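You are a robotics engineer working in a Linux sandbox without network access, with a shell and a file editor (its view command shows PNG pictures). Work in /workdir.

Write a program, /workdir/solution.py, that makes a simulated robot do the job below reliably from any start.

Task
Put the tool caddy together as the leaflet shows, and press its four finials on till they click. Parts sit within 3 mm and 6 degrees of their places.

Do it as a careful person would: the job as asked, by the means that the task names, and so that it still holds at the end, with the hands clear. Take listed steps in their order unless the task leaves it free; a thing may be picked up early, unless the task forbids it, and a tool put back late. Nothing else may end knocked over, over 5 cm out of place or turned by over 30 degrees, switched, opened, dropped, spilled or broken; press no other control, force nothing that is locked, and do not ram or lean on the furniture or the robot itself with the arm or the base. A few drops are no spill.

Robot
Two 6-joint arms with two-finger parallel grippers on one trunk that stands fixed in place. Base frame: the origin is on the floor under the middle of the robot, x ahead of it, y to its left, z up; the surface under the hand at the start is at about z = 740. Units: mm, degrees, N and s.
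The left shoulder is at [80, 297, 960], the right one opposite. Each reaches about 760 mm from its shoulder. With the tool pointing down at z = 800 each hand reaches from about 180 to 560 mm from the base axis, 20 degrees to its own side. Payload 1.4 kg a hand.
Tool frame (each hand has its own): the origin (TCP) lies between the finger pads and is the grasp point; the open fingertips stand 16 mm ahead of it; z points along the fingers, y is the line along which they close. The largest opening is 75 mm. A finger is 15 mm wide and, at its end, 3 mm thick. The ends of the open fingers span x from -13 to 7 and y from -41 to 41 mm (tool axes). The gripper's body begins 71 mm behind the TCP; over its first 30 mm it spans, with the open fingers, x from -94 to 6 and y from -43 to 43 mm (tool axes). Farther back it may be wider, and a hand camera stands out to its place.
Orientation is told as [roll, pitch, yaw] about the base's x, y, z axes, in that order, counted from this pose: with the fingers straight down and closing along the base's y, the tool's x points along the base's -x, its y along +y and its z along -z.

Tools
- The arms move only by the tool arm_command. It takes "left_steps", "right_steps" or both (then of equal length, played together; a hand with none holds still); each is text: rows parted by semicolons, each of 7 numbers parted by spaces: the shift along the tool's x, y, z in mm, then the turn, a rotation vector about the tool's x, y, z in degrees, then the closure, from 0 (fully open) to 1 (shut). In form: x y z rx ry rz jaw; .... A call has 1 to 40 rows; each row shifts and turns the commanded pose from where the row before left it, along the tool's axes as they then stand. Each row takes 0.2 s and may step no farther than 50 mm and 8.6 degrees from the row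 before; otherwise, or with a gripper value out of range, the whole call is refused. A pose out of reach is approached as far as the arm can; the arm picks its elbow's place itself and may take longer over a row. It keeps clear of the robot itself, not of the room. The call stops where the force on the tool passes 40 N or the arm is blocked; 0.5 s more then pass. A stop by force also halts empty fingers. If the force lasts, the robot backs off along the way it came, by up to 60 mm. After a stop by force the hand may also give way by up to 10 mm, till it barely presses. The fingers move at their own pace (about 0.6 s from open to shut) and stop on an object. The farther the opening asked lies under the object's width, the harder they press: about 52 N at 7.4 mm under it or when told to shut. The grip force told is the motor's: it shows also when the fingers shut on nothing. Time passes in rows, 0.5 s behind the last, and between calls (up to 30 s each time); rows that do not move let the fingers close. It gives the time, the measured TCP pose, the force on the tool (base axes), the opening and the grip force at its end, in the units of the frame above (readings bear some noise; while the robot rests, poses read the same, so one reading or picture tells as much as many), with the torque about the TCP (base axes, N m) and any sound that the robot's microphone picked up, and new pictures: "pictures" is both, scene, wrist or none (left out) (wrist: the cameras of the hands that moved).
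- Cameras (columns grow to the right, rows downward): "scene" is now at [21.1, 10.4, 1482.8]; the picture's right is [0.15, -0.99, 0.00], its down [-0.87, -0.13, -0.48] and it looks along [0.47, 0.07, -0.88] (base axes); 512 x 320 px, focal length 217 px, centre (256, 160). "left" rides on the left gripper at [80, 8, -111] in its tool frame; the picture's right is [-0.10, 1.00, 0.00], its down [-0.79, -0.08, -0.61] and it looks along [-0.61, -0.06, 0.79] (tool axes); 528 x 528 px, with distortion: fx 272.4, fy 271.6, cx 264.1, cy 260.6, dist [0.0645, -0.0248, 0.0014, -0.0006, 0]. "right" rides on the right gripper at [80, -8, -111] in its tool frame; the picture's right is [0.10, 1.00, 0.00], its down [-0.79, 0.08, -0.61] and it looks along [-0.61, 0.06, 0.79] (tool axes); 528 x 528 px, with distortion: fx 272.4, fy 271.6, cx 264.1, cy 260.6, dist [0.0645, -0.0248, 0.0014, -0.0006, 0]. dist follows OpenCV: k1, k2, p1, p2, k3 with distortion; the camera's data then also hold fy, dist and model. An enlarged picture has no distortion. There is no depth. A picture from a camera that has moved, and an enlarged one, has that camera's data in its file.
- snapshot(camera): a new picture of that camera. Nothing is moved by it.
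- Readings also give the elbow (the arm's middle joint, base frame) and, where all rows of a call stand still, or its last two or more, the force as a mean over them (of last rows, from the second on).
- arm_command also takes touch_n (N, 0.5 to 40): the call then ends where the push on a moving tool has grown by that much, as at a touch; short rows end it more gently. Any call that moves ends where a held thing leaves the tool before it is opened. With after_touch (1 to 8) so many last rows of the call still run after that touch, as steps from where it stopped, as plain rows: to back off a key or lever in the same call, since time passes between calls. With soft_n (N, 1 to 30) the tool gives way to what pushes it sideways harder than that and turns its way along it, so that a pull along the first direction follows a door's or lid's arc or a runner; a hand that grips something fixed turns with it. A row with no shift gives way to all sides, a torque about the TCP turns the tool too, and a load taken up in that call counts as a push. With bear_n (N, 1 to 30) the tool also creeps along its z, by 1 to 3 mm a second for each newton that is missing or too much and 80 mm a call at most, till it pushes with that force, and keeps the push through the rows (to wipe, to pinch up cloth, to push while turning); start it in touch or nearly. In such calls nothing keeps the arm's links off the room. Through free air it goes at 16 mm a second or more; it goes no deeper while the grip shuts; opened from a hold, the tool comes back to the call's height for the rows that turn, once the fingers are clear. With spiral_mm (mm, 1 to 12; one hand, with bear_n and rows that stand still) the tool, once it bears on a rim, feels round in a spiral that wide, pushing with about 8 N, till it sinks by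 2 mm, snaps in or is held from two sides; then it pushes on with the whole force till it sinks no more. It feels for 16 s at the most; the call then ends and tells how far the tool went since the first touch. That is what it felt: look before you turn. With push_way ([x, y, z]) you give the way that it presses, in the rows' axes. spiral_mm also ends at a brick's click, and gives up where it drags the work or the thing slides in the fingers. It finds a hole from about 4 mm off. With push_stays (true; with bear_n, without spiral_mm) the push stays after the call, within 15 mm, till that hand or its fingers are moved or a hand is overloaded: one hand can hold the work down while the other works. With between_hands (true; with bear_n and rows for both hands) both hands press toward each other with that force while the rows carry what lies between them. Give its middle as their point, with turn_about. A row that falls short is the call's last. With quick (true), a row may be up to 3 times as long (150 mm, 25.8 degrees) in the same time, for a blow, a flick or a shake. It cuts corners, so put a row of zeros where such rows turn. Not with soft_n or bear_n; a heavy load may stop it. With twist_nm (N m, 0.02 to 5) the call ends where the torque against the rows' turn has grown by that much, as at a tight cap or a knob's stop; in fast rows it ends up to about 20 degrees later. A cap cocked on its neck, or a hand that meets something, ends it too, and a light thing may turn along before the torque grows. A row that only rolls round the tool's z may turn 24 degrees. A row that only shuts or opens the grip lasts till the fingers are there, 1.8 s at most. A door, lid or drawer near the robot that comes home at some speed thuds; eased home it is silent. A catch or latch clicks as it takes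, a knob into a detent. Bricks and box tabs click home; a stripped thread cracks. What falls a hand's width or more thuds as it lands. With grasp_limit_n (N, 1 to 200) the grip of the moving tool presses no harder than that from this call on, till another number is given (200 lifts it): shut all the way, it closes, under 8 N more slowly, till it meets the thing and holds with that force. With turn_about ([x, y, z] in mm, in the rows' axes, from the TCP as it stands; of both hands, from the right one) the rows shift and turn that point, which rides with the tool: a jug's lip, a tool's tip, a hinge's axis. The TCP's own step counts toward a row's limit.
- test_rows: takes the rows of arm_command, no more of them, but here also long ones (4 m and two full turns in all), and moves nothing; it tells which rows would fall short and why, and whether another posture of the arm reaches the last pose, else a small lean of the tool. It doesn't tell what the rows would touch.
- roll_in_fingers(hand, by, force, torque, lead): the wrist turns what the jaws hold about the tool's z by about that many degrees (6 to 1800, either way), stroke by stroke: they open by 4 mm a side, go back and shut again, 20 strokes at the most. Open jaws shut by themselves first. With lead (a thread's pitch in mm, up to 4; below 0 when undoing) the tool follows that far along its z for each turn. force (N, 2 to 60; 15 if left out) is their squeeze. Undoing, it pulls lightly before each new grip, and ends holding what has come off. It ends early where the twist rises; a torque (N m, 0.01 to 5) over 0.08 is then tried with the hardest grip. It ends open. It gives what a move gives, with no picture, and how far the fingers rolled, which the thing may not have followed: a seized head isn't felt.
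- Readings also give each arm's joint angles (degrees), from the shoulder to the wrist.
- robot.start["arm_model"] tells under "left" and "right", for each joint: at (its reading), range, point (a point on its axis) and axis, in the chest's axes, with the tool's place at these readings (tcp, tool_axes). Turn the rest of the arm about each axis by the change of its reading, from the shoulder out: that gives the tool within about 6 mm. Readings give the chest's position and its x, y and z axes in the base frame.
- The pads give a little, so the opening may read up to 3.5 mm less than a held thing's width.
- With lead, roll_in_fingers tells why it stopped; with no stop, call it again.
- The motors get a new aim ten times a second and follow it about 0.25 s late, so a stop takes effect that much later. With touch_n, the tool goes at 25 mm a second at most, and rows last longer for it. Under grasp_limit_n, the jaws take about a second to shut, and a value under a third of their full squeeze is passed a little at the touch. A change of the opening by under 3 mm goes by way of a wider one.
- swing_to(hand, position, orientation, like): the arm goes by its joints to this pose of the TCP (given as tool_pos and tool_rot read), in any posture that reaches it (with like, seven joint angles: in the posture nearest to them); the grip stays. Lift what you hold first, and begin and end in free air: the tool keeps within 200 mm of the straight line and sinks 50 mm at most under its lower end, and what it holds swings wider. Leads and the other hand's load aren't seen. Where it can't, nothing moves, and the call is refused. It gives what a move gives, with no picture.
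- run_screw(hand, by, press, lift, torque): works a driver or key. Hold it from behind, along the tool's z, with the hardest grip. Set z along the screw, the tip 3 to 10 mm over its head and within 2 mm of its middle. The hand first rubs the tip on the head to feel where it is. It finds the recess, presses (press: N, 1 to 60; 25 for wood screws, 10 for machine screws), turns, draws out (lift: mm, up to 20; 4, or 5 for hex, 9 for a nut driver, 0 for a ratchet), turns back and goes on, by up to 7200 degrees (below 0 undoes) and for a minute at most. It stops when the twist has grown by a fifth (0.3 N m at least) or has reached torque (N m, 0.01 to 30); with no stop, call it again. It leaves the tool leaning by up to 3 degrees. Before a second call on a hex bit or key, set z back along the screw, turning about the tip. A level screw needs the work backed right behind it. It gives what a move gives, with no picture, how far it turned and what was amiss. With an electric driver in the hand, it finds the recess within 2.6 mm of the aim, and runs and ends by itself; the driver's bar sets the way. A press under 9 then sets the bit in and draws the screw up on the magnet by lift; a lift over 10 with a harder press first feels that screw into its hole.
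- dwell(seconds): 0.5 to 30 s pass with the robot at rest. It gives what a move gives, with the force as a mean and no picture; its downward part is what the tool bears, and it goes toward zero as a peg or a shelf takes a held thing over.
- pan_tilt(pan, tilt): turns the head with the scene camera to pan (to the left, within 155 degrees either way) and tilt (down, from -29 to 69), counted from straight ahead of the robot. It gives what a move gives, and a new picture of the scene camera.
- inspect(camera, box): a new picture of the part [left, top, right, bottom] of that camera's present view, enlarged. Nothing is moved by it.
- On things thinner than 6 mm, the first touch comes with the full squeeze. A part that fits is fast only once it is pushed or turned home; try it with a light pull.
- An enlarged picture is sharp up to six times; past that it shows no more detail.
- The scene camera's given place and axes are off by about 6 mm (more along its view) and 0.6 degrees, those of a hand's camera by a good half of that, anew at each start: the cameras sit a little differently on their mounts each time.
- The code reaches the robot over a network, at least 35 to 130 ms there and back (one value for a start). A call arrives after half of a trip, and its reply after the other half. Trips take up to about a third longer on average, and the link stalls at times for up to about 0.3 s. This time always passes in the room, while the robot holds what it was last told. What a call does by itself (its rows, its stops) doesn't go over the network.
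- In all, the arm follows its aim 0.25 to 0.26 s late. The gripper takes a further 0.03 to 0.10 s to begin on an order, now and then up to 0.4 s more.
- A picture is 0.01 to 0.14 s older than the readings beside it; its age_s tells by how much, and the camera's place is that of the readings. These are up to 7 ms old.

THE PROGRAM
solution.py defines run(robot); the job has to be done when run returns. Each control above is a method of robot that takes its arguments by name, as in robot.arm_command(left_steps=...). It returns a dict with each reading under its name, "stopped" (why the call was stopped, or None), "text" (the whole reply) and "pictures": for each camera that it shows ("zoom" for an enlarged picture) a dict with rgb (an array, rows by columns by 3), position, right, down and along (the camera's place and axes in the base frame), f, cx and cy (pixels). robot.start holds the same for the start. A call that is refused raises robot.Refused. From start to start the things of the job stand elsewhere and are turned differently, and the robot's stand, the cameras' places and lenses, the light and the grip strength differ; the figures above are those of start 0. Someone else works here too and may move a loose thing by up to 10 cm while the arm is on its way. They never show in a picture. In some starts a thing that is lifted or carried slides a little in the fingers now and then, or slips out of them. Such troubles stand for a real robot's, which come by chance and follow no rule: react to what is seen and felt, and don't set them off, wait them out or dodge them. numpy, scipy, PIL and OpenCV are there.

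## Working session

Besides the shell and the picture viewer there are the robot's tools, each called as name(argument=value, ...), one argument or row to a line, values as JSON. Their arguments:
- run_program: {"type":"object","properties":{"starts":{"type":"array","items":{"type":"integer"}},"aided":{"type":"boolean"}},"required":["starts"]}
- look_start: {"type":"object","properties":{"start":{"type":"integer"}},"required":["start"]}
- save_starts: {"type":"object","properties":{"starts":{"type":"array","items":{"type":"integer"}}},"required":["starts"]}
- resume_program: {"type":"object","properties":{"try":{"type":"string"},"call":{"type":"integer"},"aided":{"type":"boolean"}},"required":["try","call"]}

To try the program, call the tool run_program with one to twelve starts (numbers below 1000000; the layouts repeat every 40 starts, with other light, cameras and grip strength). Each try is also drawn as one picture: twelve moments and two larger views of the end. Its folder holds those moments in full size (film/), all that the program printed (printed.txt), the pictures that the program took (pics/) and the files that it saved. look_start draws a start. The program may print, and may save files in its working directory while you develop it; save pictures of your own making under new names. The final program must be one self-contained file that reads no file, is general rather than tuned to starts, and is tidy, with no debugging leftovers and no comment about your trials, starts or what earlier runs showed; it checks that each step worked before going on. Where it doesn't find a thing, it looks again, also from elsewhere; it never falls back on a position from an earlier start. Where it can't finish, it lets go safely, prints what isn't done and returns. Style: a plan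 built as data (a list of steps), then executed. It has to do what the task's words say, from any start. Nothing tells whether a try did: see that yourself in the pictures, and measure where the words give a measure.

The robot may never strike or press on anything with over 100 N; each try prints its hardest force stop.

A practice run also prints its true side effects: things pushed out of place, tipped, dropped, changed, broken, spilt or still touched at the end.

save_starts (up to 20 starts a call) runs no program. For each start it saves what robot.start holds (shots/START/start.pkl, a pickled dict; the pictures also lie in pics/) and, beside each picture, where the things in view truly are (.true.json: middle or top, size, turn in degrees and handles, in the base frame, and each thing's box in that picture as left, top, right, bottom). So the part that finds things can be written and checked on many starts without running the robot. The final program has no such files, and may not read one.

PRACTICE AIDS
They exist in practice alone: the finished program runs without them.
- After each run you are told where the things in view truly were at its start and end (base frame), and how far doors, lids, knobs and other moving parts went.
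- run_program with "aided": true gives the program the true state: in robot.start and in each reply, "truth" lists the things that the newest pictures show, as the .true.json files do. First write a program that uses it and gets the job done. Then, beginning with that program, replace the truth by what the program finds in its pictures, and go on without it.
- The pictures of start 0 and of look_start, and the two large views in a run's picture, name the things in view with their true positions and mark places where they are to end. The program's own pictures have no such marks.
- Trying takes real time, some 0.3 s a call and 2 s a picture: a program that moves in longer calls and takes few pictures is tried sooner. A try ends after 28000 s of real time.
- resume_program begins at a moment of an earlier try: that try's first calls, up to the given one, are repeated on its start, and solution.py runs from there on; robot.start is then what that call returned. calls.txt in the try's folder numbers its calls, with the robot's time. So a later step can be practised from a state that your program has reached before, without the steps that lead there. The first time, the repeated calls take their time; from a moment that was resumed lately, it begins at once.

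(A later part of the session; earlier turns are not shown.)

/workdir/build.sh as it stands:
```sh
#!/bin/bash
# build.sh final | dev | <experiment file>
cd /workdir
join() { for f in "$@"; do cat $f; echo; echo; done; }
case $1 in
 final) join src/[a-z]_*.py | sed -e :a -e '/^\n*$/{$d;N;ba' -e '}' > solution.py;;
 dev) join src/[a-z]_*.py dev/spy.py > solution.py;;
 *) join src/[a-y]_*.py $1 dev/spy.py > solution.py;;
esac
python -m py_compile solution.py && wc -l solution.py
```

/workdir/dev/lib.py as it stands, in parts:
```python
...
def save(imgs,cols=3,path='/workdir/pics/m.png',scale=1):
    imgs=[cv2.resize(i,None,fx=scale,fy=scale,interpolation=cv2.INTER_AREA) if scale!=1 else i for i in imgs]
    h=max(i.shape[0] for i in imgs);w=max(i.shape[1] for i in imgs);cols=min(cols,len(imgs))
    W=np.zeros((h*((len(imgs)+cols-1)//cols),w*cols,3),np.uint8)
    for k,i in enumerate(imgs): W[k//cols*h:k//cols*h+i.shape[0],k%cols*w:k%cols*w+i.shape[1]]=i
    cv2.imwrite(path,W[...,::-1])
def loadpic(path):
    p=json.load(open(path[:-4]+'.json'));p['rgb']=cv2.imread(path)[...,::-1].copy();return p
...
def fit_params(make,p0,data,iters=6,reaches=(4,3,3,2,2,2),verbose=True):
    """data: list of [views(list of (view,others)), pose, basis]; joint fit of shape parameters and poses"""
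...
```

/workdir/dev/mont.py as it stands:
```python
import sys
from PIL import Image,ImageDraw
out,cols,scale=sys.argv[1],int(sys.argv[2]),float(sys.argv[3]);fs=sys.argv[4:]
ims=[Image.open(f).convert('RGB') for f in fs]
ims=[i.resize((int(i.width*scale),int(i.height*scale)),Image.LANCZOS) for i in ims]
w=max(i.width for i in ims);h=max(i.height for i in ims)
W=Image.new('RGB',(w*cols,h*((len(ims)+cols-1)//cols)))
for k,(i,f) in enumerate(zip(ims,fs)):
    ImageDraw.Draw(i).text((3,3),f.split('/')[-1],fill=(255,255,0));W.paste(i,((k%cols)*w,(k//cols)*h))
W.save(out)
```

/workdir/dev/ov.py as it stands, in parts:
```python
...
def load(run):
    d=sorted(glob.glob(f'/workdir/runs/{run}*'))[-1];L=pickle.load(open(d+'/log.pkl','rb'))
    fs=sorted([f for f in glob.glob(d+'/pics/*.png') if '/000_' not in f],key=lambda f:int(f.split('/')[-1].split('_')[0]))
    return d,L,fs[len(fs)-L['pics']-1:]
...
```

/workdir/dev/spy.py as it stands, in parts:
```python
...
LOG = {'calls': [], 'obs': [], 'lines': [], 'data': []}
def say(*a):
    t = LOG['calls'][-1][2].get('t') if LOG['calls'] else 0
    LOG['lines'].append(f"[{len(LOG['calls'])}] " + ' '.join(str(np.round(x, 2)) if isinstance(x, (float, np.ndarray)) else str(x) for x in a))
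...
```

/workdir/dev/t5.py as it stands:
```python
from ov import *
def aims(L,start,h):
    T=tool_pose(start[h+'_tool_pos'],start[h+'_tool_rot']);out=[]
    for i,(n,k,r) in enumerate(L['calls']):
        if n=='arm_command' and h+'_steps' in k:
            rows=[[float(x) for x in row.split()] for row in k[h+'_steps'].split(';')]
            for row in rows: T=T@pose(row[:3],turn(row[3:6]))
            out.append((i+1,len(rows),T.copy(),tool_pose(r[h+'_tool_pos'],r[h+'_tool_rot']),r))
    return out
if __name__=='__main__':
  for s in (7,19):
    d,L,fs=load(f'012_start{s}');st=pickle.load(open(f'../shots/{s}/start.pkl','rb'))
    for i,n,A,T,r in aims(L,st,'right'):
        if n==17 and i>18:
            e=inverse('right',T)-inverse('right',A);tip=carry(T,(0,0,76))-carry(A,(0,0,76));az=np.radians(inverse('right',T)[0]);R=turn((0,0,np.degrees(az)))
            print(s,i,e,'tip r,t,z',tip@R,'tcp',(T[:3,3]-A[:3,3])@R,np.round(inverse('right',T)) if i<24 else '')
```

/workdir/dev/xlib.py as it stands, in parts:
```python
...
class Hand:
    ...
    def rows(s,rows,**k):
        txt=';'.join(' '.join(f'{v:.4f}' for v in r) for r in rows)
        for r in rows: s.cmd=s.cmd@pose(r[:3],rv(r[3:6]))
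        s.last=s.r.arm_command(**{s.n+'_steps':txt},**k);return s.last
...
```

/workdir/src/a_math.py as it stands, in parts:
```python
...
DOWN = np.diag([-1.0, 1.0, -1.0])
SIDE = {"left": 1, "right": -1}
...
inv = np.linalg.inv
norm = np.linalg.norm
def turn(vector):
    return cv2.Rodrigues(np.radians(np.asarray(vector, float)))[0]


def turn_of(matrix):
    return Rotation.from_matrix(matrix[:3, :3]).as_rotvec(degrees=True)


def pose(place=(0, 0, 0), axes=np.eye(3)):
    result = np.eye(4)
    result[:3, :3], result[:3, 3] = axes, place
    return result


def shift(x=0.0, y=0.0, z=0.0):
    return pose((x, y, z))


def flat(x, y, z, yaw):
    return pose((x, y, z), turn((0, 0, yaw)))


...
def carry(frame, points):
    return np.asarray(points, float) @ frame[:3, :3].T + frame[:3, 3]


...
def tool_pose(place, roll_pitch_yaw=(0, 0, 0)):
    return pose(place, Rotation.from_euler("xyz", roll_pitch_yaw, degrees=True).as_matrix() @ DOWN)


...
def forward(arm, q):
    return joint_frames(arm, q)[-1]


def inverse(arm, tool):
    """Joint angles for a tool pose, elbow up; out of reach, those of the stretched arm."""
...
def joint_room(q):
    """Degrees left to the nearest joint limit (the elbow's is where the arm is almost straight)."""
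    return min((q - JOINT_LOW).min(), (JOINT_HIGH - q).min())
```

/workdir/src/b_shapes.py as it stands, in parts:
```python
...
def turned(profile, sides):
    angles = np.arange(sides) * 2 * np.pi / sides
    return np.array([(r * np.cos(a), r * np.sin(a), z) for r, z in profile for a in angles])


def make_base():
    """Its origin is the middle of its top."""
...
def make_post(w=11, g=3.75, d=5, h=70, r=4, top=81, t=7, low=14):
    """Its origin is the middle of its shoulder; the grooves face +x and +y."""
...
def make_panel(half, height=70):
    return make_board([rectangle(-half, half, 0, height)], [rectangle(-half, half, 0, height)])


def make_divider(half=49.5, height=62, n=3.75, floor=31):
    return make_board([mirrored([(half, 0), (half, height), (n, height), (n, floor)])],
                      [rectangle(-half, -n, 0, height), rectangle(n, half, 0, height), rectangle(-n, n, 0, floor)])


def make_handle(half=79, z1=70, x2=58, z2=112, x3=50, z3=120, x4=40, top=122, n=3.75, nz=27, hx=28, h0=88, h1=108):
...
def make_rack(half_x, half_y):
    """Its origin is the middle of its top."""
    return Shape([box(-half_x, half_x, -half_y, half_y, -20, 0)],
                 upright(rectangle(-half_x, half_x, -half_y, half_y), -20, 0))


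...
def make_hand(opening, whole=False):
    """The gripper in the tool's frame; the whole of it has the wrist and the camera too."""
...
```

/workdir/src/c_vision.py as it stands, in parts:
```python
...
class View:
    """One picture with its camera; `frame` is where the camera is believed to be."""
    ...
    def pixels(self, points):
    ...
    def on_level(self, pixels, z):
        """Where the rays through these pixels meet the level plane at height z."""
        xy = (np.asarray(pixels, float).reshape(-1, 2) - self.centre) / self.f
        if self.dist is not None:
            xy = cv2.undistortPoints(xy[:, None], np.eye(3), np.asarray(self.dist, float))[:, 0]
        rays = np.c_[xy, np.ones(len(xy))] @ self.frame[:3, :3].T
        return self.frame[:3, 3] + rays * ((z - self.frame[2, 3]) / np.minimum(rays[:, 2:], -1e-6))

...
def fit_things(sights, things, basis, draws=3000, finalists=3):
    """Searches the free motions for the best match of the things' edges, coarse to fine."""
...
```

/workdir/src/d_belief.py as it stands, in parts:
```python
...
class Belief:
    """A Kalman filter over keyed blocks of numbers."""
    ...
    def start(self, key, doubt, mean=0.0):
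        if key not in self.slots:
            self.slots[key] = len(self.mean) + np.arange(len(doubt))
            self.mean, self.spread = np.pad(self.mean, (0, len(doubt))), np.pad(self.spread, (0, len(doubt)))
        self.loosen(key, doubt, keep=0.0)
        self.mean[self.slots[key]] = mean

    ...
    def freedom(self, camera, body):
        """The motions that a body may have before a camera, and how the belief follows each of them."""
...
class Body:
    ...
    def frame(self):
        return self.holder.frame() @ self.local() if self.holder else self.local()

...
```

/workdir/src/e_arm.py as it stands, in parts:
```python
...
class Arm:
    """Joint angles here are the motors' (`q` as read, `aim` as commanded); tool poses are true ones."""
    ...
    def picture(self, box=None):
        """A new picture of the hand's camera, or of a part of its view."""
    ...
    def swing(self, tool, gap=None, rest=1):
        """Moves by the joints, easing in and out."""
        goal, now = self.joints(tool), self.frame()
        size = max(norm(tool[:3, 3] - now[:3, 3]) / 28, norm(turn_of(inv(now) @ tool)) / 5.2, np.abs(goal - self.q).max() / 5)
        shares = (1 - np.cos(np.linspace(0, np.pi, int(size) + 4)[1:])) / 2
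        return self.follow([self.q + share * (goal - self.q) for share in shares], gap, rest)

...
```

run_program(
  starts=[7,19,18],
  aided=true,
)

```text
start 7: the program ran to its end; ended at 405 s after 169 calls; force stops 0; side effects: none; picture: runs/013_start7/film.png
truly, at the start (base frame, mm): caddy base middle [358.0, 35.0, 748.0], turned -18.0 degrees; grooved post middle [438.0, -243.0, 793.0], turned -111.0 degrees; grooved post middle [417.0, -297.0, 793.0], turned 159.0 degrees; grooved post middle [396.0, -351.0, 793.0], turned -21.0 degrees; grooved post middle [375.0, -405.0, 793.0], turned -111.0 degrees; cross divider middle [362.0, 305.0, 777.0], turned -99.0 degrees; short panel middle [445.0, 292.0, 781.0], turned -99.0 degrees; long panel middle [528.0, 280.0, 781.0], turned -99.0 degrees; cross divider middle [404.0, 299.0, 777.0], turned -99.0 degrees; short panel middle [487.0, 286.0, 781.0], turned -99.0 degrees; long panel middle [570.0, 274.0, 781.0], turned -99.0 degrees; handle board middle [611.0, 267.0, 807.0], turned -99.0 degrees; turned finial middle [447.0, -165.0, 753.0], turned -78.0 degrees; turned finial middle [348.0, -101.0, 753.0], turned -20.0 degrees; turned finial middle [299.0, -203.0, 753.0], turned -70.0 degrees; turned finial middle [301.0, -359.0, 753.0], turned 36.0 degrees
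truly, at the end (base frame, mm): caddy base middle [358.0, 35.0, 748.0], turned -18.0 degrees; grooved post middle [438.0, -243.0, 793.0], turned -111.0 degrees; grooved post middle [417.0, -297.0, 793.0], turned 159.0 degrees; grooved post middle [396.0, -351.0, 793.0], turned -21.0 degrees; grooved post middle [375.0, -405.0, 793.0], turned -111.0 degrees; cross divider middle [362.0, 305.0, 777.0], turned -99.0 degrees; short panel middle [445.0, 292.0, 781.0], turned -99.0 degrees; long panel middle [528.0, 280.0, 781.0], turned -99.0 degrees; cross divider middle [404.0, 299.0, 777.0], turned -99.0 degrees; short panel middle [487.0, 286.0, 781.0], turned -99.0 degrees; long panel middle [570.0, 274.0, 781.0], turned -99.0 degrees; handle board middle [611.0, 267.0, 807.0], turned -99.0 degrees; turned finial middle [447.0, -165.0, 753.0], turned -78.0 degrees; turned finial middle [348.0, -101.0, 753.0], turned -20.0 degrees; turned finial middle [299.0, -203.0, 753.0], turned -70.0 degrees; turned finial middle [301.0, -359.0, 753.0], turned 36.0 degrees
real 397 s, calls 169

start 19: the program ran to its end; ended at 458 s after 159 calls; force stops 0; side effects: none; picture: runs/013_start19/film.png
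truly, at the start (base frame, mm): caddy base middle [281.0, 77.0, 748.0], turned -64.0 degrees; grooved post middle [382.0, -124.0, 793.0], turned -77.0 degrees; grooved post middle [395.0, -181.0, 793.0], turned -167.0 degrees; grooved post middle [407.0, -237.0, 793.0], turned 13.0 degrees; grooved post middle [420.0, -294.0, 793.0], turned -77.0 degrees; cross divider middle [176.0, 304.0, 777.0], turned -77.0 degrees; short panel middle [258.0, 323.0, 781.0], turned -77.0 degrees; long panel middle [340.0, 341.0, 781.0], turned -77.0 degrees; cross divider middle [217.0, 313.0, 777.0], turned -77.0 degrees; short panel middle [299.0, 332.0, 781.0], turned -77.0 degrees; long panel middle [381.0, 351.0, 781.0], turned -77.0 degrees; handle board middle [422.0, 360.0, 807.0], turned -77.0 degrees; turned finial middle [501.0, -172.0, 753.0], turned 179.0 degrees; turned finial middle [247.0, -231.0, 753.0], turned -179.0 degrees; turned finial middle [296.0, -134.0, 753.0], turned -149.0 degrees; turned finial middle [343.0, -387.0, 753.0], turned 17.0 degrees
truly, at the end (base frame, mm): caddy base middle [281.0, 77.0, 748.0], turned -64.0 degrees; grooved post middle [382.0, -124.0, 793.0], turned -77.0 degrees; grooved post middle [395.0, -181.0, 793.0], turned -167.0 degrees; grooved post middle [407.0, -237.0, 793.0], turned 13.0 degrees; grooved post middle [420.0, -294.0, 793.0], turned -77.0 degrees; cross divider middle [176.0, 304.0, 777.0], turned -77.0 degrees; short panel middle [258.0, 323.0, 781.0], turned -77.0 degrees; long panel middle [340.0, 341.0, 781.0], turned -77.0 degrees; cross divider middle [217.0, 313.0, 777.0], turned -77.0 degrees; short panel middle [299.0, 332.0, 781.0], turned -77.0 degrees; long panel middle [381.0, 351.0,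 781.0], turned -77.0 degrees; handle board middle [422.0, 360.0, 807.0], turned -77.0 degrees; turned finial middle [501.0, -172.0, 753.0], turned 179.0 degrees; turned finial middle [247.0, -231.0, 753.0], turned -179.0 degrees; turned finial middle [296.0, -134.0, 753.0], turned -149.0 degrees; turned finial middle [343.0, -387.0, 753.0], turned 17.0 degrees
real 444 s, calls 159

start 18: the program ran to its end; ended at 361 s after 169 calls; force stops 0; side effects: none; picture: runs/013_start18/film.png
truly, at the start (base frame, mm): caddy base middle [363.0, 55.0, 748.0], turned 145.0 degrees; grooved post middle [271.0, -196.0, 793.0], turned -61.0 degrees; grooved post middle [299.0, -247.0, 793.0], turned -151.0 degrees; grooved post middle [327.0, -298.0, 793.0], turned 29.0 degrees; grooved post middle [355.0, -349.0, 793.0], turned -61.0 degrees; cross divider middle [297.0, 327.0, 777.0], turned -99.0 degrees; short panel middle [381.0, 314.0, 781.0], turned -99.0 degrees; long panel middle [464.0, 302.0, 781.0], turned -99.0 degrees; cross divider middle [339.0, 321.0, 777.0], turned -99.0 degrees; short panel middle [422.0, 308.0, 781.0], turned -99.0 degrees; long panel middle [505.0, 295.0, 781.0], turned -99.0 degrees; handle board middle [547.0, 289.0, 807.0], turned -99.0 degrees; turned finial middle [203.0, -126.0, 753.0], turned -92.0 degrees; turned finial middle [360.0, -127.0, 753.0], turned 8.0 degrees; turned finial middle [520.0, -263.0, 753.0], turned 62.0 degrees; post rack middle [313.0, -272.0, 750.0], turned -61.0 degrees
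truly, at the end (base frame, mm): caddy base middle [363.0, 55.0, 748.0], turned 145.0 degrees; grooved post middle [271.0, -196.0, 793.0], turned -61.0 degrees; grooved post middle [299.0, -247.0, 793.0], turned -151.0 degrees; grooved post middle [327.0, -298.0, 793.0], turned 29.0 degrees; grooved post middle [355.0, -349.0, 793.0], turned -61.0 degrees; cross divider middle [297.0, 327.0, 777.0], turned -99.0 degrees; short panel middle [381.0, 314.0, 781.0], turned -99.0 degrees; long panel middle [464.0, 302.0, 781.0], turned -99.0 degrees; cross divider middle [339.0, 321.0, 777.0], turned -99.0 degrees; short panel middle [422.0, 308.0, 781.0], turned -99.0 degrees; long panel middle [505.0, 295.0, 781.0], turned -99.0 degrees; handle board middle [547.0, 289.0, 807.0], turned -99.0 degrees; turned finial middle [203.0, -126.0, 753.0], turned -92.0 degrees; turned finial middle [360.0, -127.0, 753.0], turned 8.0 degrees; turned finial middle [520.0, -263.0, 753.0], turned 62.0 degrees; panel rack middle [422.0, 308.0, 750.0], turned -99.0 degrees
real 364 s, calls 169
```

```bash
cd /workdir/dev; cat > t6.py <<'E'
from ov import *
for s in (7,19,18):
    d,L,fs=load(f'013_start{s}');D=L['data'];h=D[0][1];print(s,L['lines'][-1][:200])
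    def tip(q): 
        az=inverse(h,forward(h,D[0][2]))[0]*-SIDE[h];return carry(forward(h,q),(0,0,70))@turn((0,0,az))
    for tag in 'ABCD':
        R=[r for r in D if r[0]==tag]
        e=np.array([r[3]-r[2] for r in R]);t=np.array([r[4]-r[2] for r in R]);p=np.array([tip(r[4])-tip(r[2]) for r in R]);pr=np.array([tip(r[3])-tip(r[2]) for r in R])
        print(' ',tag,'read',e.mean(0),e.std(0),'tip sd read',pr.std(0),'true',p.std(0),'yaw sd %.2f'%(t[:,5]-t[:,0]).std())
    for j in range(6):
        print('   pulse j',j+1,*[f"{r[0].split()[2]}:{r[3][j]-D[i-1][3][j]:+.2f}/{D[i+1][3][j]-r[3][j]:+.2f}" for i,r in enumerate(D) if r[0].startswith(f'P {j}')])
E
python t6.py
```

```text
7 [7] right [47.83 61.59 41.57 77.13 90.41 15.98]
  A read [-40.81 -31.13  18.4    7.27  -3.33 -11.08] [0.9  2.08 1.42 0.59 1.48 1.24] tip sd read [ 3.57  4.16 16.88] true [ 3.6   3.95 16.95] yaw sd 0.33
  B read [-40.94 -31.41  18.28   7.48  -3.56 -11.37] [0.9  2.2  1.19 0.61 1.41 1.21] tip sd read [ 2.86  4.11 17.95] true [ 3.01  3.84 17.95] yaw sd 0.35
  C read [-41.33 -31.67  17.44   7.9   -4.22 -11.89] [0.81 2.28 0.82 0.49 1.27 1.13] tip sd read [ 3.05  3.61 15.89] true [ 3.11  3.58 15.99] yaw sd 0.35
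  D read [-41.13 -31.72  18.07   7.25  -3.84 -11.55] [0.81 2.16 0.73 0.45 1.25 1.12] tip sd read [ 2.59  3.32 15.32] true [ 2.72  3.25 15.48] yaw sd 0.31
   pulse j 1 2:+0.00/-0.23 2.6:+0.24/-0.62 3.2:+0.48/-1.11 4:+0.42/-1.13
   pulse j 2 2:-0.10/+0.02 2.6:+0.12/-0.03 3.2:+0.15/-0.14 4:+0.89/-1.38
   pulse j 3 2:+0.17/-1.30 2.6:+1.00/-2.39 3.2:+0.27/-1.08 4:+0.81/-1.64
   pulse j 4 2:+0.21/-0.22 2.6:+0.10/-0.22 3.2:+0.35/-0.32 4:+0.92/-1.54
   pulse j 5 2:-0.00/+0.01 2.6:+0.11/-0.61 3.2:+0.29/-0.70 4:+0.60/-1.20
   pulse j 6 2:+0.09/-0.35 2.6:+0.38/-0.75 3.2:+0.50/-1.24 4:+0.77/-1.53
19 [6] left [ 43.74  25.07 102.65  49.84  88.6   14.56]
  A read [-0.08  0.08  0.81 -0.4   0.06 -0.09] [0.08 0.15 0.22 0.12 0.05 0.12] tip sd read [0.59 0.41 0.26] true [0.48 0.41 0.34] yaw sd 0.10
  B read [-0.05 -0.7   1.07 -0.53 -0.17 -0.28] [0.14 0.46 0.32 0.13 0.18 0.22] tip sd read [1.26 0.9  1.87] true [1.2  0.83 2.  ] yaw sd 0.16
  C read [-0.07 -0.34  0.77 -0.33 -0.01 -0.05] [0.09 0.23 0.2  0.12 0.05 0.13] tip sd read [1.13 0.39 1.46] true [1.15 0.48 1.57] yaw sd 0.14
  D read [-0.07 -0.21  0.92 -0.43  0.05 -0.08] [0.1  0.15 0.28 0.23 0.05 0.15] tip sd read [0.9  0.52 0.72] true [1.01 0.51 0.76] yaw sd 0.17
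   pulse j 1 2:+0.08/-0.08 2.6:+0.11/-0.09 3.2:-0.03/-0.29 4:+0.16/-0.71
   pulse j 2 2:+0.34/-1.02 2.6:+0.70/-2.45 3.2:+1.09/-2.89 4:+1.03/-2.42
   pulse j 3 2:+0.90/-1.58 2.6:+1.20/-1.97 3.2:+0.39/-1.29 4:+1.07/-2.29
   pulse j 4 2:+0.36/-0.30 2.6:+0.67/-0.75 3.2:+0.35/-0.76 4:+1.01/-1.54
   pulse j 5 2:-0.00/-0.10 2.6:+0.10/-0.31 3.2:+0.41/-0.82 4:+0.61/-1.14
   pulse j 6 2:-0.02/-0.24 2.6:+0.33/-0.44 3.2:+0.42/-0.64 4:+0.74/-1.41
18 [7] right [47.87 75.42 13.95 92.19 89.45 16.02]
  A read [-43.35 -44.71  41.95  -6.75  -7.55 -15.54] [3.39 3.42 2.71 1.12 5.2  3.92] tip sd read [ 6.07 10.59 34.92] true [ 6.4  10.43 35.44] yaw sd 0.79
  B read [-44.14 -45.19  41.06  -6.31  -8.87 -16.72] [3.24 3.64 1.73 0.68 4.78 3.7 ] tip sd read [ 3.83  9.12 32.64] true [ 4.14  8.66 33.2 ] yaw sd 0.65
  C read [-44.52 -45.8   41.49  -6.6   -9.61 -17.25] [3.12 3.82 1.56 0.48 4.86 3.74] tip sd read [ 4.29  7.96 33.02] true [ 4.62  7.57 33.46] yaw sd 0.73
  D read [-44.48 -46.04  41.67  -7.01  -9.37 -16.9 ] [3.35 3.86 2.2  0.88 5.05 3.77] tip sd read [ 4.39  9.3  35.73] true [ 4.69  9.09 36.27] yaw sd 0.62
   pulse j 1 2:+0.02/-0.15 2.6:+0.24/-0.45 3.2:+0.42/-0.57 4:+0.56/-1.20
   pulse j 2 2:+0.11/+0.01 2.6:+0.20/-0.03 3.2:+0.27/-0.26 4:+1.10/-1.99
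   pulse j 3 2:+0.01/-0.02 2.6:+0.20/-0.10 3.2:-0.00/-0.13 4:+0.44/-0.99
   pulse j 4 2:+0.35/-0.05 2.6:+0.74/-0.47 3.2:+0.94/-1.47 4:+1.03/-1.57
   pulse j 5 2:+0.00/-0.20 2.6:+0.12/-0.31 3.2:+0.38/-0.56 4:+0.47/-1.03
   pulse j 6 2:+0.18/-0.10 2.6:+0.37/-0.66 3.2:+0.75/-1.16 4:+0.60/-1.51
```

```bash
cd /workdir/dev; python - <<'E'
from t5 import *
for s,h in ((7,'right'),(18,'right'),(19,'left')):
    d,L,fs=load(f'013_start{s}');st=pickle.load(open(f'../shots/{s}/start.pkl','rb'))
    for i,n,A,T,r in aims(L,st,h)[:4]:
        print(s,i,n,r['t'],inverse(h,A),inverse(h,T),{k:v for k,v in r.items() if not k.startswith(('left_','right_','chest','text','truth','head','t'))})
    if s==7: print(L['calls'][3][2]['text'][:200]);print([k for k in L['calls'][3][2]])
print(np.array([r[3]-r[2] for r in L['data'] if r[0]=='A']))
E
cat ../runs/013_start7/calls.txt | head -8 | cut -c1-200
```

```text
7 2 17 8.1 [-37.45  -4.28 103.85  79.47  90.28  -2.8 ] [-37.11  -3.46 103.1   80.14  90.49  -2.41] {'stopped': None, "right joints allow a turn about the tool's z of": [130.0, -120.0]}
7 4 26 10.5 [47.13 67.05 14.78 99.42 89.86 17.48] [-3.06 24.35 68.99 86.54 89.71  5.15] {'stopped': None, 'right hand out of reach, approached as far as the arm can': 'row 9 (row 9: joint 4 at its end (1 is at the shoulder); short by 11.0 mm and 1.0 degrees)', "right joints allow a turn about the tool's z of": [110.0, -130.0]}
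7 5 40 11.4 [37.99 43.67 66.8  70.71 90.42 17.65] [-4.36 24.36 68.23 87.4  89.8   5.34] {'stopped': None, 'right hand out of reach, approached as far as the arm can': 'row 1 (row 1: joint 4 at its end (1 is at the shoulder); short by 36.0 mm and 3.0 degrees)', "right joints allow a turn about the tool's z of": [110.0, -130.0]}
7 6 13 14.5 [47.13 63.12 40.06 78.08 90.4  15.88] [ 7.39 33.03 63.46 84.17 89.62  6.39] {'stopped': None, "right joints allow a turn about the tool's z of": [110.0, -130.0]}
t: 10.5
left_tool_pos: [228.6, 429.1, 1001.6]
left_tool_rot: [0.3, -0.1, 35.0]
left_ft_force: [3.9, 1.1, 1.4]
left_ft_torque: [0.01, -0.05, 0.04]
left_opening: 74.9
left_gripper_force: 0.1
left_joint 
['stopped', 'text', 't', 'left_tool_pos', 'left_tool_rot', 'left_ft_force', 'left_ft_torque', 'left_opening', 'left_gripper_force', 'left_joint angles', 'left_elbow', 'right_tool_pos', 'right_tool_rot', 'right_ft_force', 'right_ft_torque', 'right_opening', 'right_gripper_force', 'right_joint angles', 'right_elbow', 'right hand out of reach, approached as far as the arm can', "right joints allow a turn about the tool's z of", 'chest position', 'chest axes', 'head pan, tilt', 'truth']
18 2 17 8.2 [-37.45  -4.28 103.85  79.96  90.    -2.79] [-37.09  -3.28 102.95  79.8   90.68  -2.19] {'stopped': None, "right joints allow a turn about the tool's z of": [130.0, -120.0]}
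18 4 27 11.2 [48.23 67.82 14.76 98.68 89.82 18.58] [-0.5  26.56 66.41 87.13 90.09  6.6 ] {'stopped': None, 'right hand out of reach, approached as far as the arm can': 'row 11 (row 11: joint 4 at its end (1 is at the shoulder); short by 23.0 mm and 2.0 degrees)', "right joints allow a turn about the tool's z of": [110.0, -130.0]}
18 5 40 12.1 [39.43 48.38 58.79 74.11 89.9  18.83] [-1.74 26.46 66.5  87.15 90.09  6.56] {'stopped': None, 'right hand out of reach, approached as far as the arm can': 'row 1 (row 1: joint 4 at its end (1 is at the shoulder); short by 35.0 mm and 3.0 degrees)', "right joints allow a turn about the tool's z of": [110.0, -130.0]}
18 6 13 15.3 [48.23 75.98 14.77 90.5  89.95 16.98] [ 9.11 34.78 60.84 84.38 89.9   7.11] {'stopped': None, "right joints allow a turn about the tool's z of": [110.0, -130.0]}
19 1 15 3.7 [-37.45  -4.28 103.85  80.77  90.37  -2.8 ] [-36.62  -3.44 103.3   79.93  90.19  -1.72] {'stopped': None, "left joints allow a turn about the tool's z of": [120.0, -130.0]}
19 4 20 11.3 [43.91 23.94 88.01 67.81 89.94 14.26] [43.43 22.76 89.   68.63 89.08 13.63] {'stopped': None, "left joints allow a turn about the tool's z of": [140.0, -100.0]}
19 5 13 14.6 [ 43.51  28.8  101.89  51.06  90.8   13.06] [ 43.43  27.72 101.47  51.45  90.05  13.53] {'stopped': None, "left joints allow a turn about the tool's z of": [130.0, -110.0]}
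19 7 28 21.9 [ 43.88  25.4  102.78  49.32  88.96  14.74] [ 43.92  25.61 103.36  49.03  89.08  14.71] {'stopped': None, "left joints allow a turn about the tool's z of": [140.0, -100.0]}
[[-0.12  0.2   0.59 -0.28  0.   -0.16]
 [ 0.01 -0.06  0.99 -0.43  0.06 -0.22]
 [-0.08  0.19  0.71 -0.3   0.05 -0.22]
 [-0.26 -0.18  1.07 -0.49  0.06 -0.09]
 [-0.12  0.3   0.49 -0.27  0.01 -0.05]
 [-0.08  0.13  0.77 -0.45 -0.03 -0.16]
 [-0.08  0.22  0.55 -0.26  0.09  0.07]
 [ 0.02 -0.03  1.04 -0.58  0.15  0.13]
 [-0.04 -0.05  1.04 -0.55  0.12 -0.13]]
1 4.1 s arm_command
2 8.1 s arm_command
3 8.1 s snapshot
4 10.5 s arm_command
5 11.4 s arm_command
6 14.5 s arm_command
7 14.6 s snapshot
8 21.8 s arm_command
```

```bash
cd /workdir; python dev/mont.py pics/m.png 3 1 shots/{3,8,14,2,19,17,4,12,1}/pics/000_scene.png; python - <<'E'
import json
for s in range(20):
    for c in ['scene','left','right']:
        for t in json.load(open(f'shots/{s}/pics/000_{c}.true.json'))['things']:
            if t['name'] not in ('caddy base','grooved post','cross divider','short panel','long panel','handle board','turned finial','post rack','panel rack'): print(s,t)
E
```

```text
(no output)
```

View /workdir/pics/m.png

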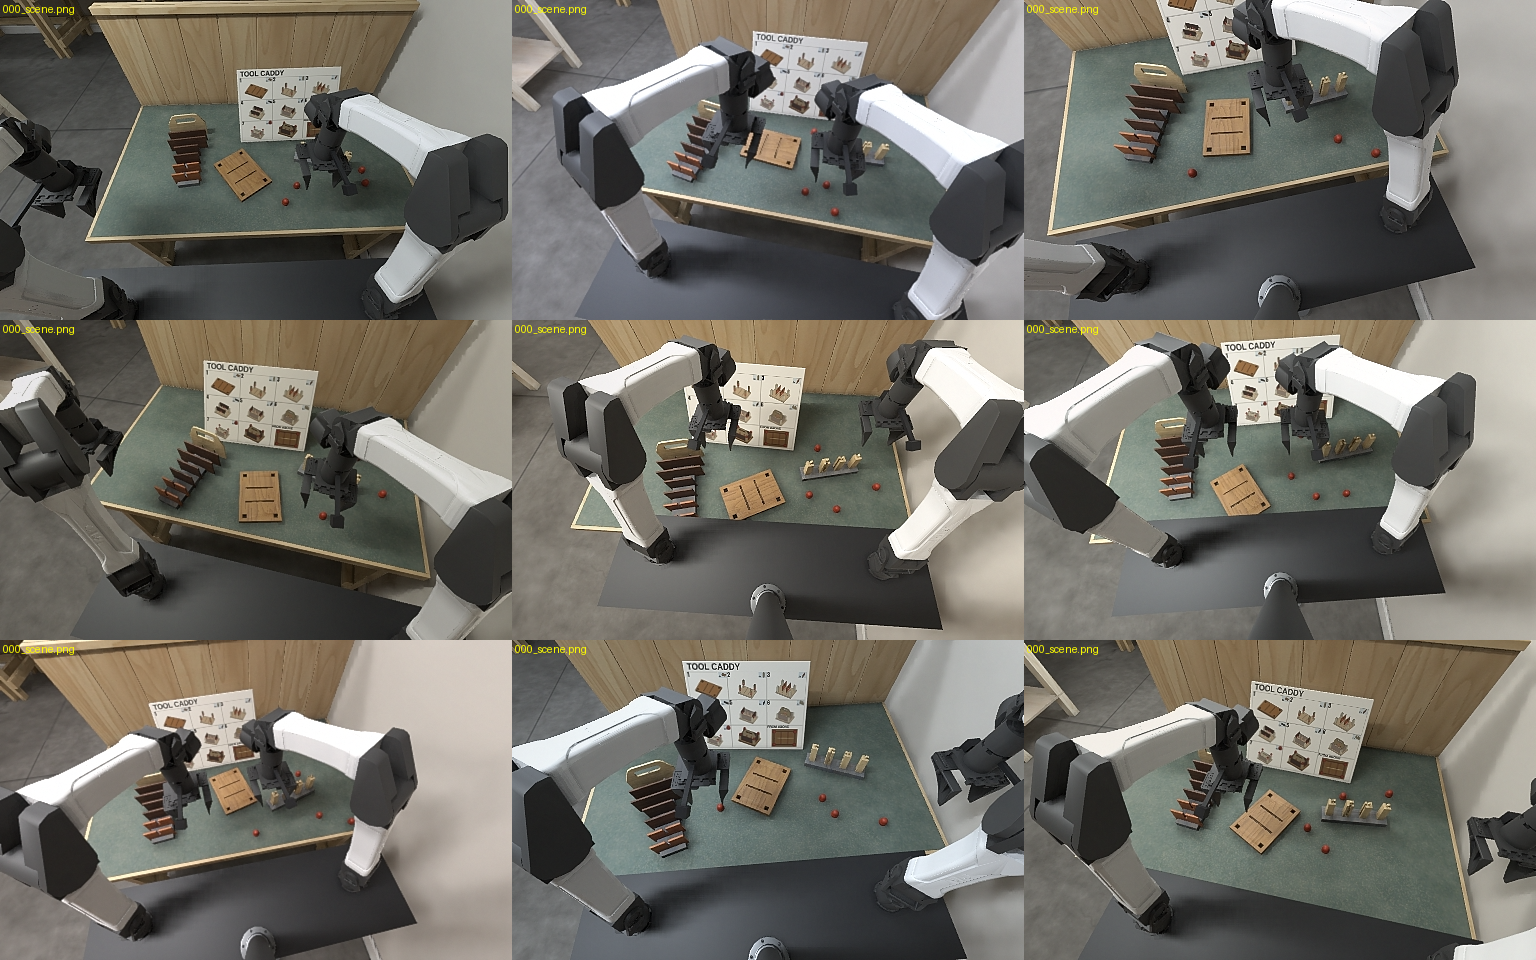

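```bash
cd /workdir/dev; python - <<'E'
from lib import *
ims=[]
import os
cands=[]
for f in glob.glob('../runs/0[01][1258]_start*/pics/*.png'):
    if 'scene' in f or '000_' in f: continue
    p=loadpic(f)
    if p['rgb'].shape[0]!=528: continue
    a=p['rgb'].astype(float);m=((a[...,0]>1.9*a[...,1])&(a[...,0]>1.9*a[...,2])&(a[...,0]>50)).astype(np.uint8)
    n,l,st,c=cv2.connectedComponentsWithStats(m);v=View(p)
    for k in range(1,n):
        x,y,w,h,ar=st[k]
        if ar>500 and ar>.6*w*h and .7<w/h<1.4 and x>5 and y>5 and x+w<523 and y+h<523:
            P=v.on_level(c[k],752)[0];d=P-v.frame[:3,3];cands.append((np.degrees(np.arctan2(np.hypot(*d[:2]),-d[2])),ar,f,c[k],max(w,h)))
cands.sort(key=lambda c:-c[0]*c[1]**.5)
seen=set()
for c in cands:
    key=(c[2].split('/')[2],int(c[0]/4))
    if key in seen: continue
    seen.add(key);print(round(c[0]),c[1],c[2],c[3]);r=int(c[4]*.75)
    im=cv2.getRectSubPix(cv2.imread(c[2])[...,::-1].copy(),(2*r,2*r),tuple(c[3]));ims.append(cv2.resize(im,(240,240),interpolation=cv2.INTER_CUBIC)[::-1,::-1])
    if len(ims)==5:break
save(ims,5)
for s,pts in ((19,dict(plate=[(430,208),(87,286),(415,309),(200,197)],floor=[(378,310),(368,290)],table=[(383,103),(398,160),(59,206)])),(3,dict(table=[(88,240),(140,105),(380,232)],plate=[(105,268),(380,259)])),(14,dict(plate=[(415,180),(451,267)],table=[(423,152),(26,234),(50,52)]))):
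    v=View(loadpic(f'../shots/{s}/pics/000_scene.png'));print(s,v.f)
    for k,z in (('plate',895),('floor',0),('table',740)):
        if k in pts: print('  ',k,v.on_level(pts[k],z)[:,:2].round().tolist())
E
```

```text
55 2056 ../runs/005_start0/pics/049_zoom.png [420.69 454.35]
46 1956 ../runs/005_start7/pics/011_zoom.png [ 63.51 292.93]
62 826 ../runs/005_start9/pics/066_right.png [ 54.99 203.28]
46 1166 ../runs/008_start0/pics/187_left.png [ 36.06 159.82]
48 1039 ../runs/005_start9/pics/081_right.png [46.31 81.73]
19 [208.3 208.3]
   plate [[155.0, -472.0], [-86.0, 404.0], [-84.0, -373.0], [146.0, 169.0]]
   floor [[-256.0, -734.0], [-157.0, -691.0]]
   table [[645.0, -519.0], [371.0, -526.0], [119.0, 703.0]]
3 [219.7 219.7]
   plate [[159.0, 368.0], [156.0, -324.0]]
   table [[281.0, 553.0], [984.0, 577.0], [274.0, -440.0]]
14 [254.1 254.1]
   plate [[124.0, -431.0], [-71.0, -417.0]]
   table [[235.0, -610.0], [240.0, 596.0], [937.0, 598.0]]
```

View /workdir/pics/m.png

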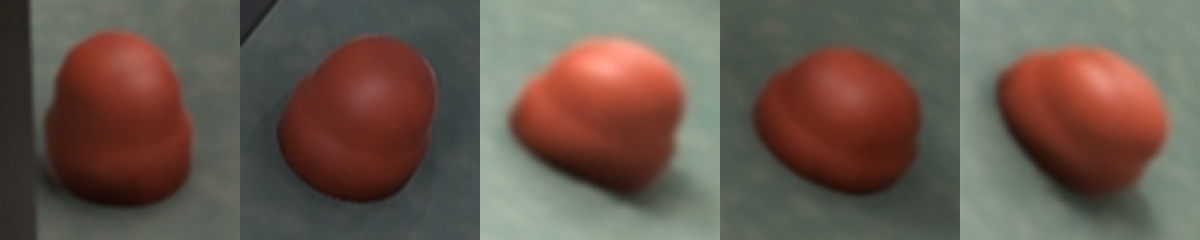

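```bash
cd /workdir; cat > dev/e8.py <<'E'
def run(robot):
    B=Belief();A={h:Arm(robot,B,h) for h in SIDE};L=A['left'];R=A['right']
    R.swing(tool_pose((230,-390,1000),(0,0,-35)))
    def probe(h,poses,tag):
        P=forward(h,A[h].aim);rows=[]
        for Q in poses:
            D=inv(P)@Q;rows.append([*D[:3,3],*turn_of(D),.8]);P=Q
        r=robot.test_rows(**{h+'_steps':';'.join(' '.join(f'{v:.3f}' for v in row) for row in rows)});say(tag,r['text'][:260].replace('\n',' | '))
    L.swing(tool_pose((300,300,950),(0,0,0)))
    for y in (300,150):
      for yaw,z in ((90,808),(-90,808),(0,808),(0,760),(90,760),(0,850)):
        probe('left',[tool_pose((330,y,950),(0,0,yaw*.9))]+[tool_pose((x,y,z),(0,0,yaw*.9)) for x in range(330,130,-10)],f'y{y} yaw{yaw} z{z} (row k: x=350-10k)')
    # side views of the right hand and the plate
    R.swing(tool_pose((300,-60,930),(0,0,0)),gap=6)
    for yaw,p in ((-95,(320,170,900)),(-130,(400,150,900))):
        T=pose(p,turn((0,0,yaw))@turn((0,-50,0))@DOWN);say(joint_room(inverse('left',T)))
        if joint_room(inverse('left',T))>3: L.swing(T,rest=4);L.picture();LOG['data'].append(R.frame())
    robot.snapshot(camera='scene')
    L.swing(tool_pose((330,300,980),(0,0,0)));R.swing(tool_pose((300,-60,930),(0,0,80)),gap=6)
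    T=pose((320,190,900),turn((0,0,-95))@turn((0,-50,0))@DOWN);L.swing(T,rest=4);L.picture();LOG['data'].append(R.frame())
E
./build.sh dev/e8.py
```

```text
787 solution.py
```

run_program(
  starts=[3],
  aided=true,
)

```text
start 3: the program ran to its end; ended at 32 s after 22 calls; force stops 0; side effects: none; picture: runs/014_start3/film.png
truly, at the start (base frame, mm): caddy base middle [520.0, 26.0, 748.0], turned 34.0 degrees; grooved post middle [595.0, -219.0, 793.0], turned -108.0 degrees; grooved post middle [576.0, -274.0, 793.0], turned 162.0 degrees; grooved post middle [540.0, -384.0, 793.0], turned -108.0 degrees; cross divider middle [489.0, 234.0, 777.0], turned -84.0 degrees; short panel middle [572.0, 243.0, 781.0], turned -84.0 degrees; long panel middle [656.0, 252.0, 781.0], turned -84.0 degrees; cross divider middle [531.0, 238.0, 777.0], turned -84.0 degrees; short panel middle [614.0, 248.0, 781.0], turned -84.0 degrees; long panel middle [698.0, 257.0, 781.0], turned -84.0 degrees; handle board middle [739.0, 262.0, 807.0], turned -84.0 degrees; turned finial middle [456.0, -185.0, 753.0], turned 145.0 degrees; turned finial middle [518.0, -460.0, 753.0], turned 86.0 degrees; turned finial middle [389.0, -134.0, 753.0], turned 75.0 degrees; turned finial middle [459.0, -454.0, 753.0], turned -146.0 degrees; post rack middle [567.0, -302.0, 750.0], turned -108.0 degrees
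truly, at the end (base frame, mm): caddy base middle [520.0, 26.0, 748.0], turned 34.0 degrees; grooved post middle [595.0, -219.0, 793.0], turned -108.0 degrees; grooved post middle [576.0, -274.0, 793.0], turned 162.0 degrees; grooved post middle [558.0, -329.0, 793.0], turned -18.0 degrees; grooved post middle [540.0, -384.0, 793.0], turned -108.0 degrees; cross divider middle [489.0, 234.0, 777.0], turned -84.0 degrees; short panel middle [572.0, 243.0, 781.0], turned -84.0 degrees; long panel middle [656.0, 252.0, 781.0], turned -84.0 degrees; cross divider middle [531.0, 238.0, 777.0], turned -84.0 degrees; short panel middle [614.0, 248.0, 781.0], turned -84.0 degrees; long panel middle [698.0, 257.0, 781.0], turned -84.0 degrees; handle board middle [739.0, 262.0, 807.0], turned -84.0 degrees; turned finial middle [456.0, -185.0, 753.0], turned 145.0 degrees; turned finial middle [518.0, -460.0, 753.0], turned 86.0 degrees; turned finial middle [389.0, -134.0, 753.0], turned 75.0 degrees; turned finial middle [459.0, -454.0, 753.0], turned -146.0 degrees
real 37 s, calls 22
```

```bash
cd /workdir; cut -c1-300 runs/014_start3/log.txt; ls runs/014_start3/pics | grep png
```

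```text
[3] y300 yaw90 z808 (row k: x=350-10k) left hand would fall short: row 13, 14, 15, 16, 17, 18, 19, 20, 21 (row 13: the arm would meet the robot's body; short by 5.0 mm and 0.0 degrees; no clear posture reaches the last pose from here)
[4] y300 yaw-90 z808 (row k: x=350-10k) left hand would fall short: row 13, 14, 15, 16, 17, 18, 19, 20, 21 (row 13: the arm would meet the robot's body; short by 5.0 mm and 0.0 degrees; no clear posture reaches the last pose from here)
[5] y300 yaw0 z808 (row k: x=350-10k) left hand would fall short: row 14, 15, 16, 17, 18, 19, 20, 21 (row 14: the arm would meet the robot's body; short by 14.0 mm and 0.0 degrees; no clear posture reaches the last pose from here)
[6] y300 yaw0 z760 (row k: x=350-10k) left hand would fall short: row 15, 16, 17, 18, 19, 20, 21 (row 15: the arm would meet the robot's body; short by 7.0 mm and 0.0 degrees; no clear posture reaches the last pose from here)
[7] y300 yaw90 z760 (row k: x=350-10k) left hand would fall short: row 13, 14, 15, 16, 17, 18, 19, 20, 21 (row 13: the arm would meet the robot's body; short by 7.0 mm and 0.0 degrees; no clear posture reaches the last pose from here)
[8] y300 yaw0 z850 (row k: x=350-10k) left hand would fall short: row 13, 14, 15, 16, 17, 18, 19, 20, 21 (row 13: the arm would meet the robot's body; short by 7.0 mm and 0.0 degrees; no clear posture reaches the last pose from here)
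[9] y150 yaw90 z808 (row k: x=350-10k) left hand would fall short: row 13, 14, 15, 16, 17, 18, 19, 20, 21 (row 13: the arm would meet the robot's body; short by 5.0 mm and 0.0 degrees; no clear posture reaches the last pose from here)
[10] y150 yaw-90 z808 (row k: x=350-10k) left hand would fall short: row 13, 14, 15, 16, 17, 18, 19, 20, 21 (row 13: the arm would meet the robot's body; short by 5.0 mm and 0.0 degrees; no clear posture reaches the last pose from here)
[11] y150 yaw0 z808 (row k: x=350-10k) left hand would fall short: row 19, 20, 21 (row 19: the arm would meet the robot's body; short by 11.0 mm and 0.0 degrees; no clear posture reaches the last pose from here)
[12] y150 yaw0 z760 (row k: x=350-10k) left hand would fall short: row 19, 20, 21 (row 19: the arm would meet the robot's body; short by 11.0 mm and 0.0 degrees; no clear posture reaches the last pose from here)
[13] y150 yaw90 z760 (row k: x=350-10k) left hand would fall short: row 13, 14, 15, 16, 17, 18, 19, 20, 21 (row 13: the arm would meet the robot's body; short by 7.0 mm and 0.0 degrees; no clear posture reaches the last pose from here)
[14] y150 yaw0 z850 (row k: x=350-10k) left hand would fall short: row 19, 20, 21 (row 19: the arm would meet the robot's body; short by 10.0 mm and 0.0 degrees; no clear posture reaches the last pose from here)
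[15] 30.55
[17] -13.47
000_left.png
000_right.png
000_scene.png
019_left.png
020_scene.png
026_left.png
```

```bash
cd /workdir; python dev/mont.py pics/m.png 3 1 runs/014_start3/pics/{019_left,026_left,020_scene}.png
```

```text
(no output)
```

View /workdir/pics/m.png

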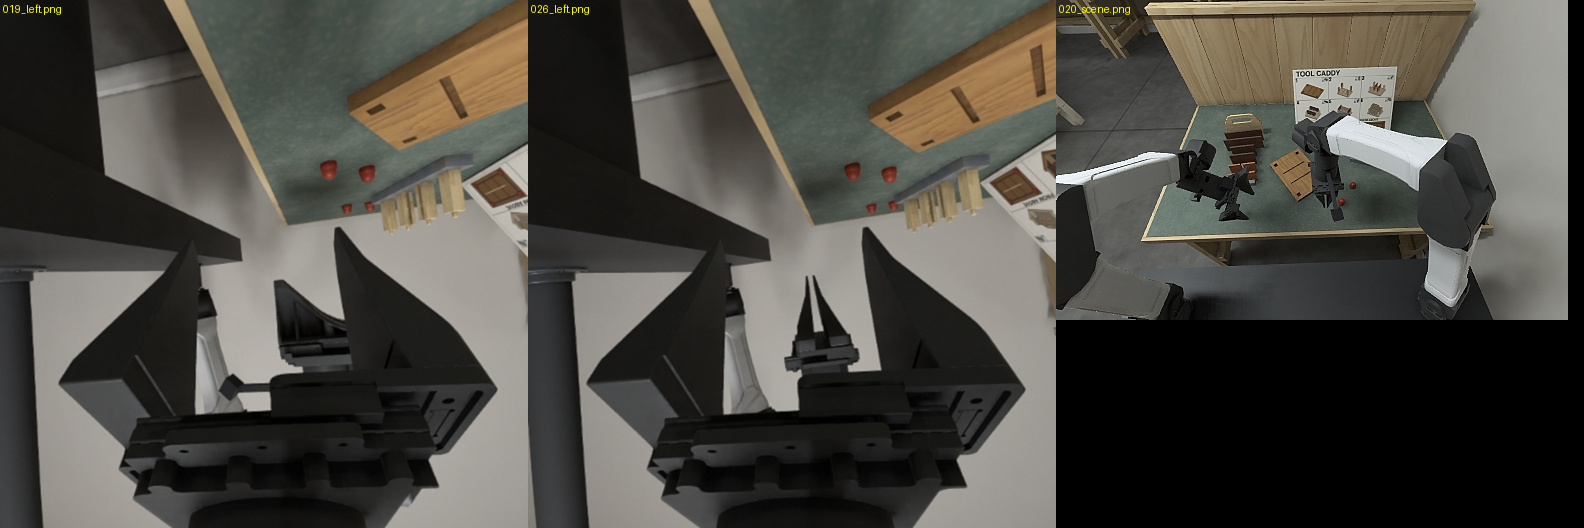

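```bash
cd /workdir/dev; cat > t7.py <<'E'
from lib import *
from scipy.optimize import least_squares
sv=View(loadpic('../runs/014_start3/pics/020_scene.png'))
def ray(v,u):
    xy=(np.array(u,float)-v.centre)/v.f
    if v.dist is not None: xy=cv2.undistortPoints(xy[None,None],np.eye(3),np.array(v.dist))[0,0]
    return v.frame[:3,:3]@np.r_[xy,1]
v=View(loadpic('../runs/014_start3/pics/019_left.png'));B=flat(520,26,756,34);R=flat(567,-302,760,-108)
th=[(make_base(),B),(make_rack(110,26),R)]+[(make_post(),R@flat(-87+58*i,0,0,a)) for i,a in enumerate((0,-90,90,0))]
f=fit_things([(v,[])],th,freedom(v.frame@shift(0,0,-100),(6,6,6),(3,3,3)));print(f.score);v.frame=inv(f.motion)@v.frame
s0=sv.frame[:3,3];n=np.cross(ray(sv,(110,268)),ray(sv,(370,259)))
for u in ((0,266),(100,268),(242,261),(0,127),(238,238)):
    d=ray(v,u);e=v.frame[:3,3];t=((s0-e)@n)/(d@n);print(u,e+t*d)
# finial silhouettes
data=[]
for fn,c in (('005_start0/pics/049_zoom',(420.7,454.4)),('005_start7/pics/011_zoom',(63.5,293)),('005_start9/pics/066_right',(55,203)),('008_start0/pics/187_left',(36,160)),('011_start7/pics/021_zoom',(423,162)),('011_start7/pics/015_right',(385,166))):
    v=View(loadpic(f'../runs/{fn}.png'));a=v.rgb;red=(a[...,0]-a[...,1])/(a[...,0]+a[...,1]+8)
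    big=cv2.resize(red,None,fx=4,fy=4,interpolation=cv2.INTER_CUBIC);m=(big>.17).astype(np.uint8);cs=cv2.findContours(m,cv2.RETR_EXTERNAL,cv2.CHAIN_APPROX_NONE)[0]
    cc=[k for k in cs if cv2.pointPolygonTest(k,(c[0]*4,c[1]*4),False)>0][0][::6,0];data.append((v,(cc+.5)/4-.5,v.on_level(c,752)[0]-(0,0,12)))
def prof(p):
    r0,z1,z2,r3,z3,rd,zd=p
    return [[(r0,0),(13,z1),(13,z2),(r3,z3)],[(rd*np.cos(a),zd+(25-zd)*np.sin(a)) for a in np.linspace(-.4,1.5,12)]]
def res(x):
    out=[]
    for i,(v,cc,P) in enumerate(data):
        d=None
        for pr in prof(x[:7]):
            u=v.pixels(turned(pr,64)+P+x[7+3*i:10+3*i]);eq=ConvexHull(u).equations;dd=(cc@eq[:,:2].T+eq[:,2]).max(1);d=dd if d is None else np.minimum(d,dd)
        out.append(d*norm(P-v.frame[:3,3])/v.f[0])
    return np.concatenate(out+[(x[:7]-x0)*.05])
x0=np.array([11.5,2,6,11,8.5,11,14]);f=least_squares(res,np.r_[x0,np.zeros(3*len(data))],loss='soft_l1',f_scale=.2,diff_step=None,x_scale=1);print(f.x[:7],f.fun.std(),f.x[9::3])
E
python t7.py; cat > t8.py <<'E'
from lib import *
P=dict(pickle.load(open('parts.pkl','rb')))
def mk(d): v=View.__new__(View);v.__dict__=d;return v
shapes=[make_rack(40,145)]+[make_divider()]*2+[make_panel(47.5)]*2+[make_panel(77.5)]*2+[make_handle()]
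def data(kind,idx,shapes,z=0):
    out=[]
    for d,T,frames in P[kind]:
        v=mk(d)
        for i in idx: out.append([[(v,[(make_hand(75),T)]+[(s,f) for j,(s,f) in enumerate(zip(shapes,frames)) if j!=i])],frames[i],freedom(frames[i],(.3,.3,.1),(.2,.1,.2))])
    return out
fit_params(make_handle,dict(z1=70,x2=58,z2=112,x3=50,z3=120,x4=40,hx=29,h0=84,h1=105),data('rack',[7],shapes),reaches=(6,5,4,3,2,2))
fit_params(make_divider,dict(half=49.5,height=62,n=3.75,floor=31),data('rack',[1,2],shapes))
fit_params(make_panel,dict(half=77.5,height=70),data('rack',[5,6],shapes))
fit_params(make_panel,dict(half=47.5,height=70),data('rack',[3,4],shapes))
fit_params(make_post,dict(w=11,g=3.75,d=5,h=70),data('post',[1,2,3,4],[make_rack(110,26)]+[make_post()]*4))
E
python t8.py
```

```text
0.7884748123253138
(0, 266) [160.76 164.27 881.57]
(100, 268) [160.51  87.2  882.19]
(242, 261) [ 164.49 -417.34  859.37]
(0, 127) [177.09 172.27 804.03]
(238, 238) [ 176.04 -354.2   804.94]
[12.55  1.51  7.84 11.    8.5  10.99 14.1 ] 0.26482817088249166 [ 0.27 -2.82 21.03  9.15 -7.9  -7.92]
{'z1': 70.33, 'x2': 56.77, 'z2': 110.9, 'x3': 50.23, 'z3': 118.29, 'x4': 38.22, 'hx': 30.48, 'h0': 84.68, 'h1': 104.93} sd [0.12 0.33 0.57 0.32 0.19 0.33 0.08 0.04 0.04] score 0.644 rms 0.249
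{'half': 49.37, 'height': 61.74, 'n': 3.57, 'floor': 33.33} sd [0.02 0.05 0.01 0.08] score 0.736 rms 0.232
{'half': 77.39, 'height': 69.77} sd [0.02 0.03] score 0.798 rms 0.211
{'half': 47.33, 'height': 69.91} sd [0.01 0.04] score 0.763 rms 0.223
{'w': 10.92, 'g': 3.62, 'd': 5.01, 'h': 70.08} sd [0.   0.   0.01 0.02] score 0.747 rms 0.232
```

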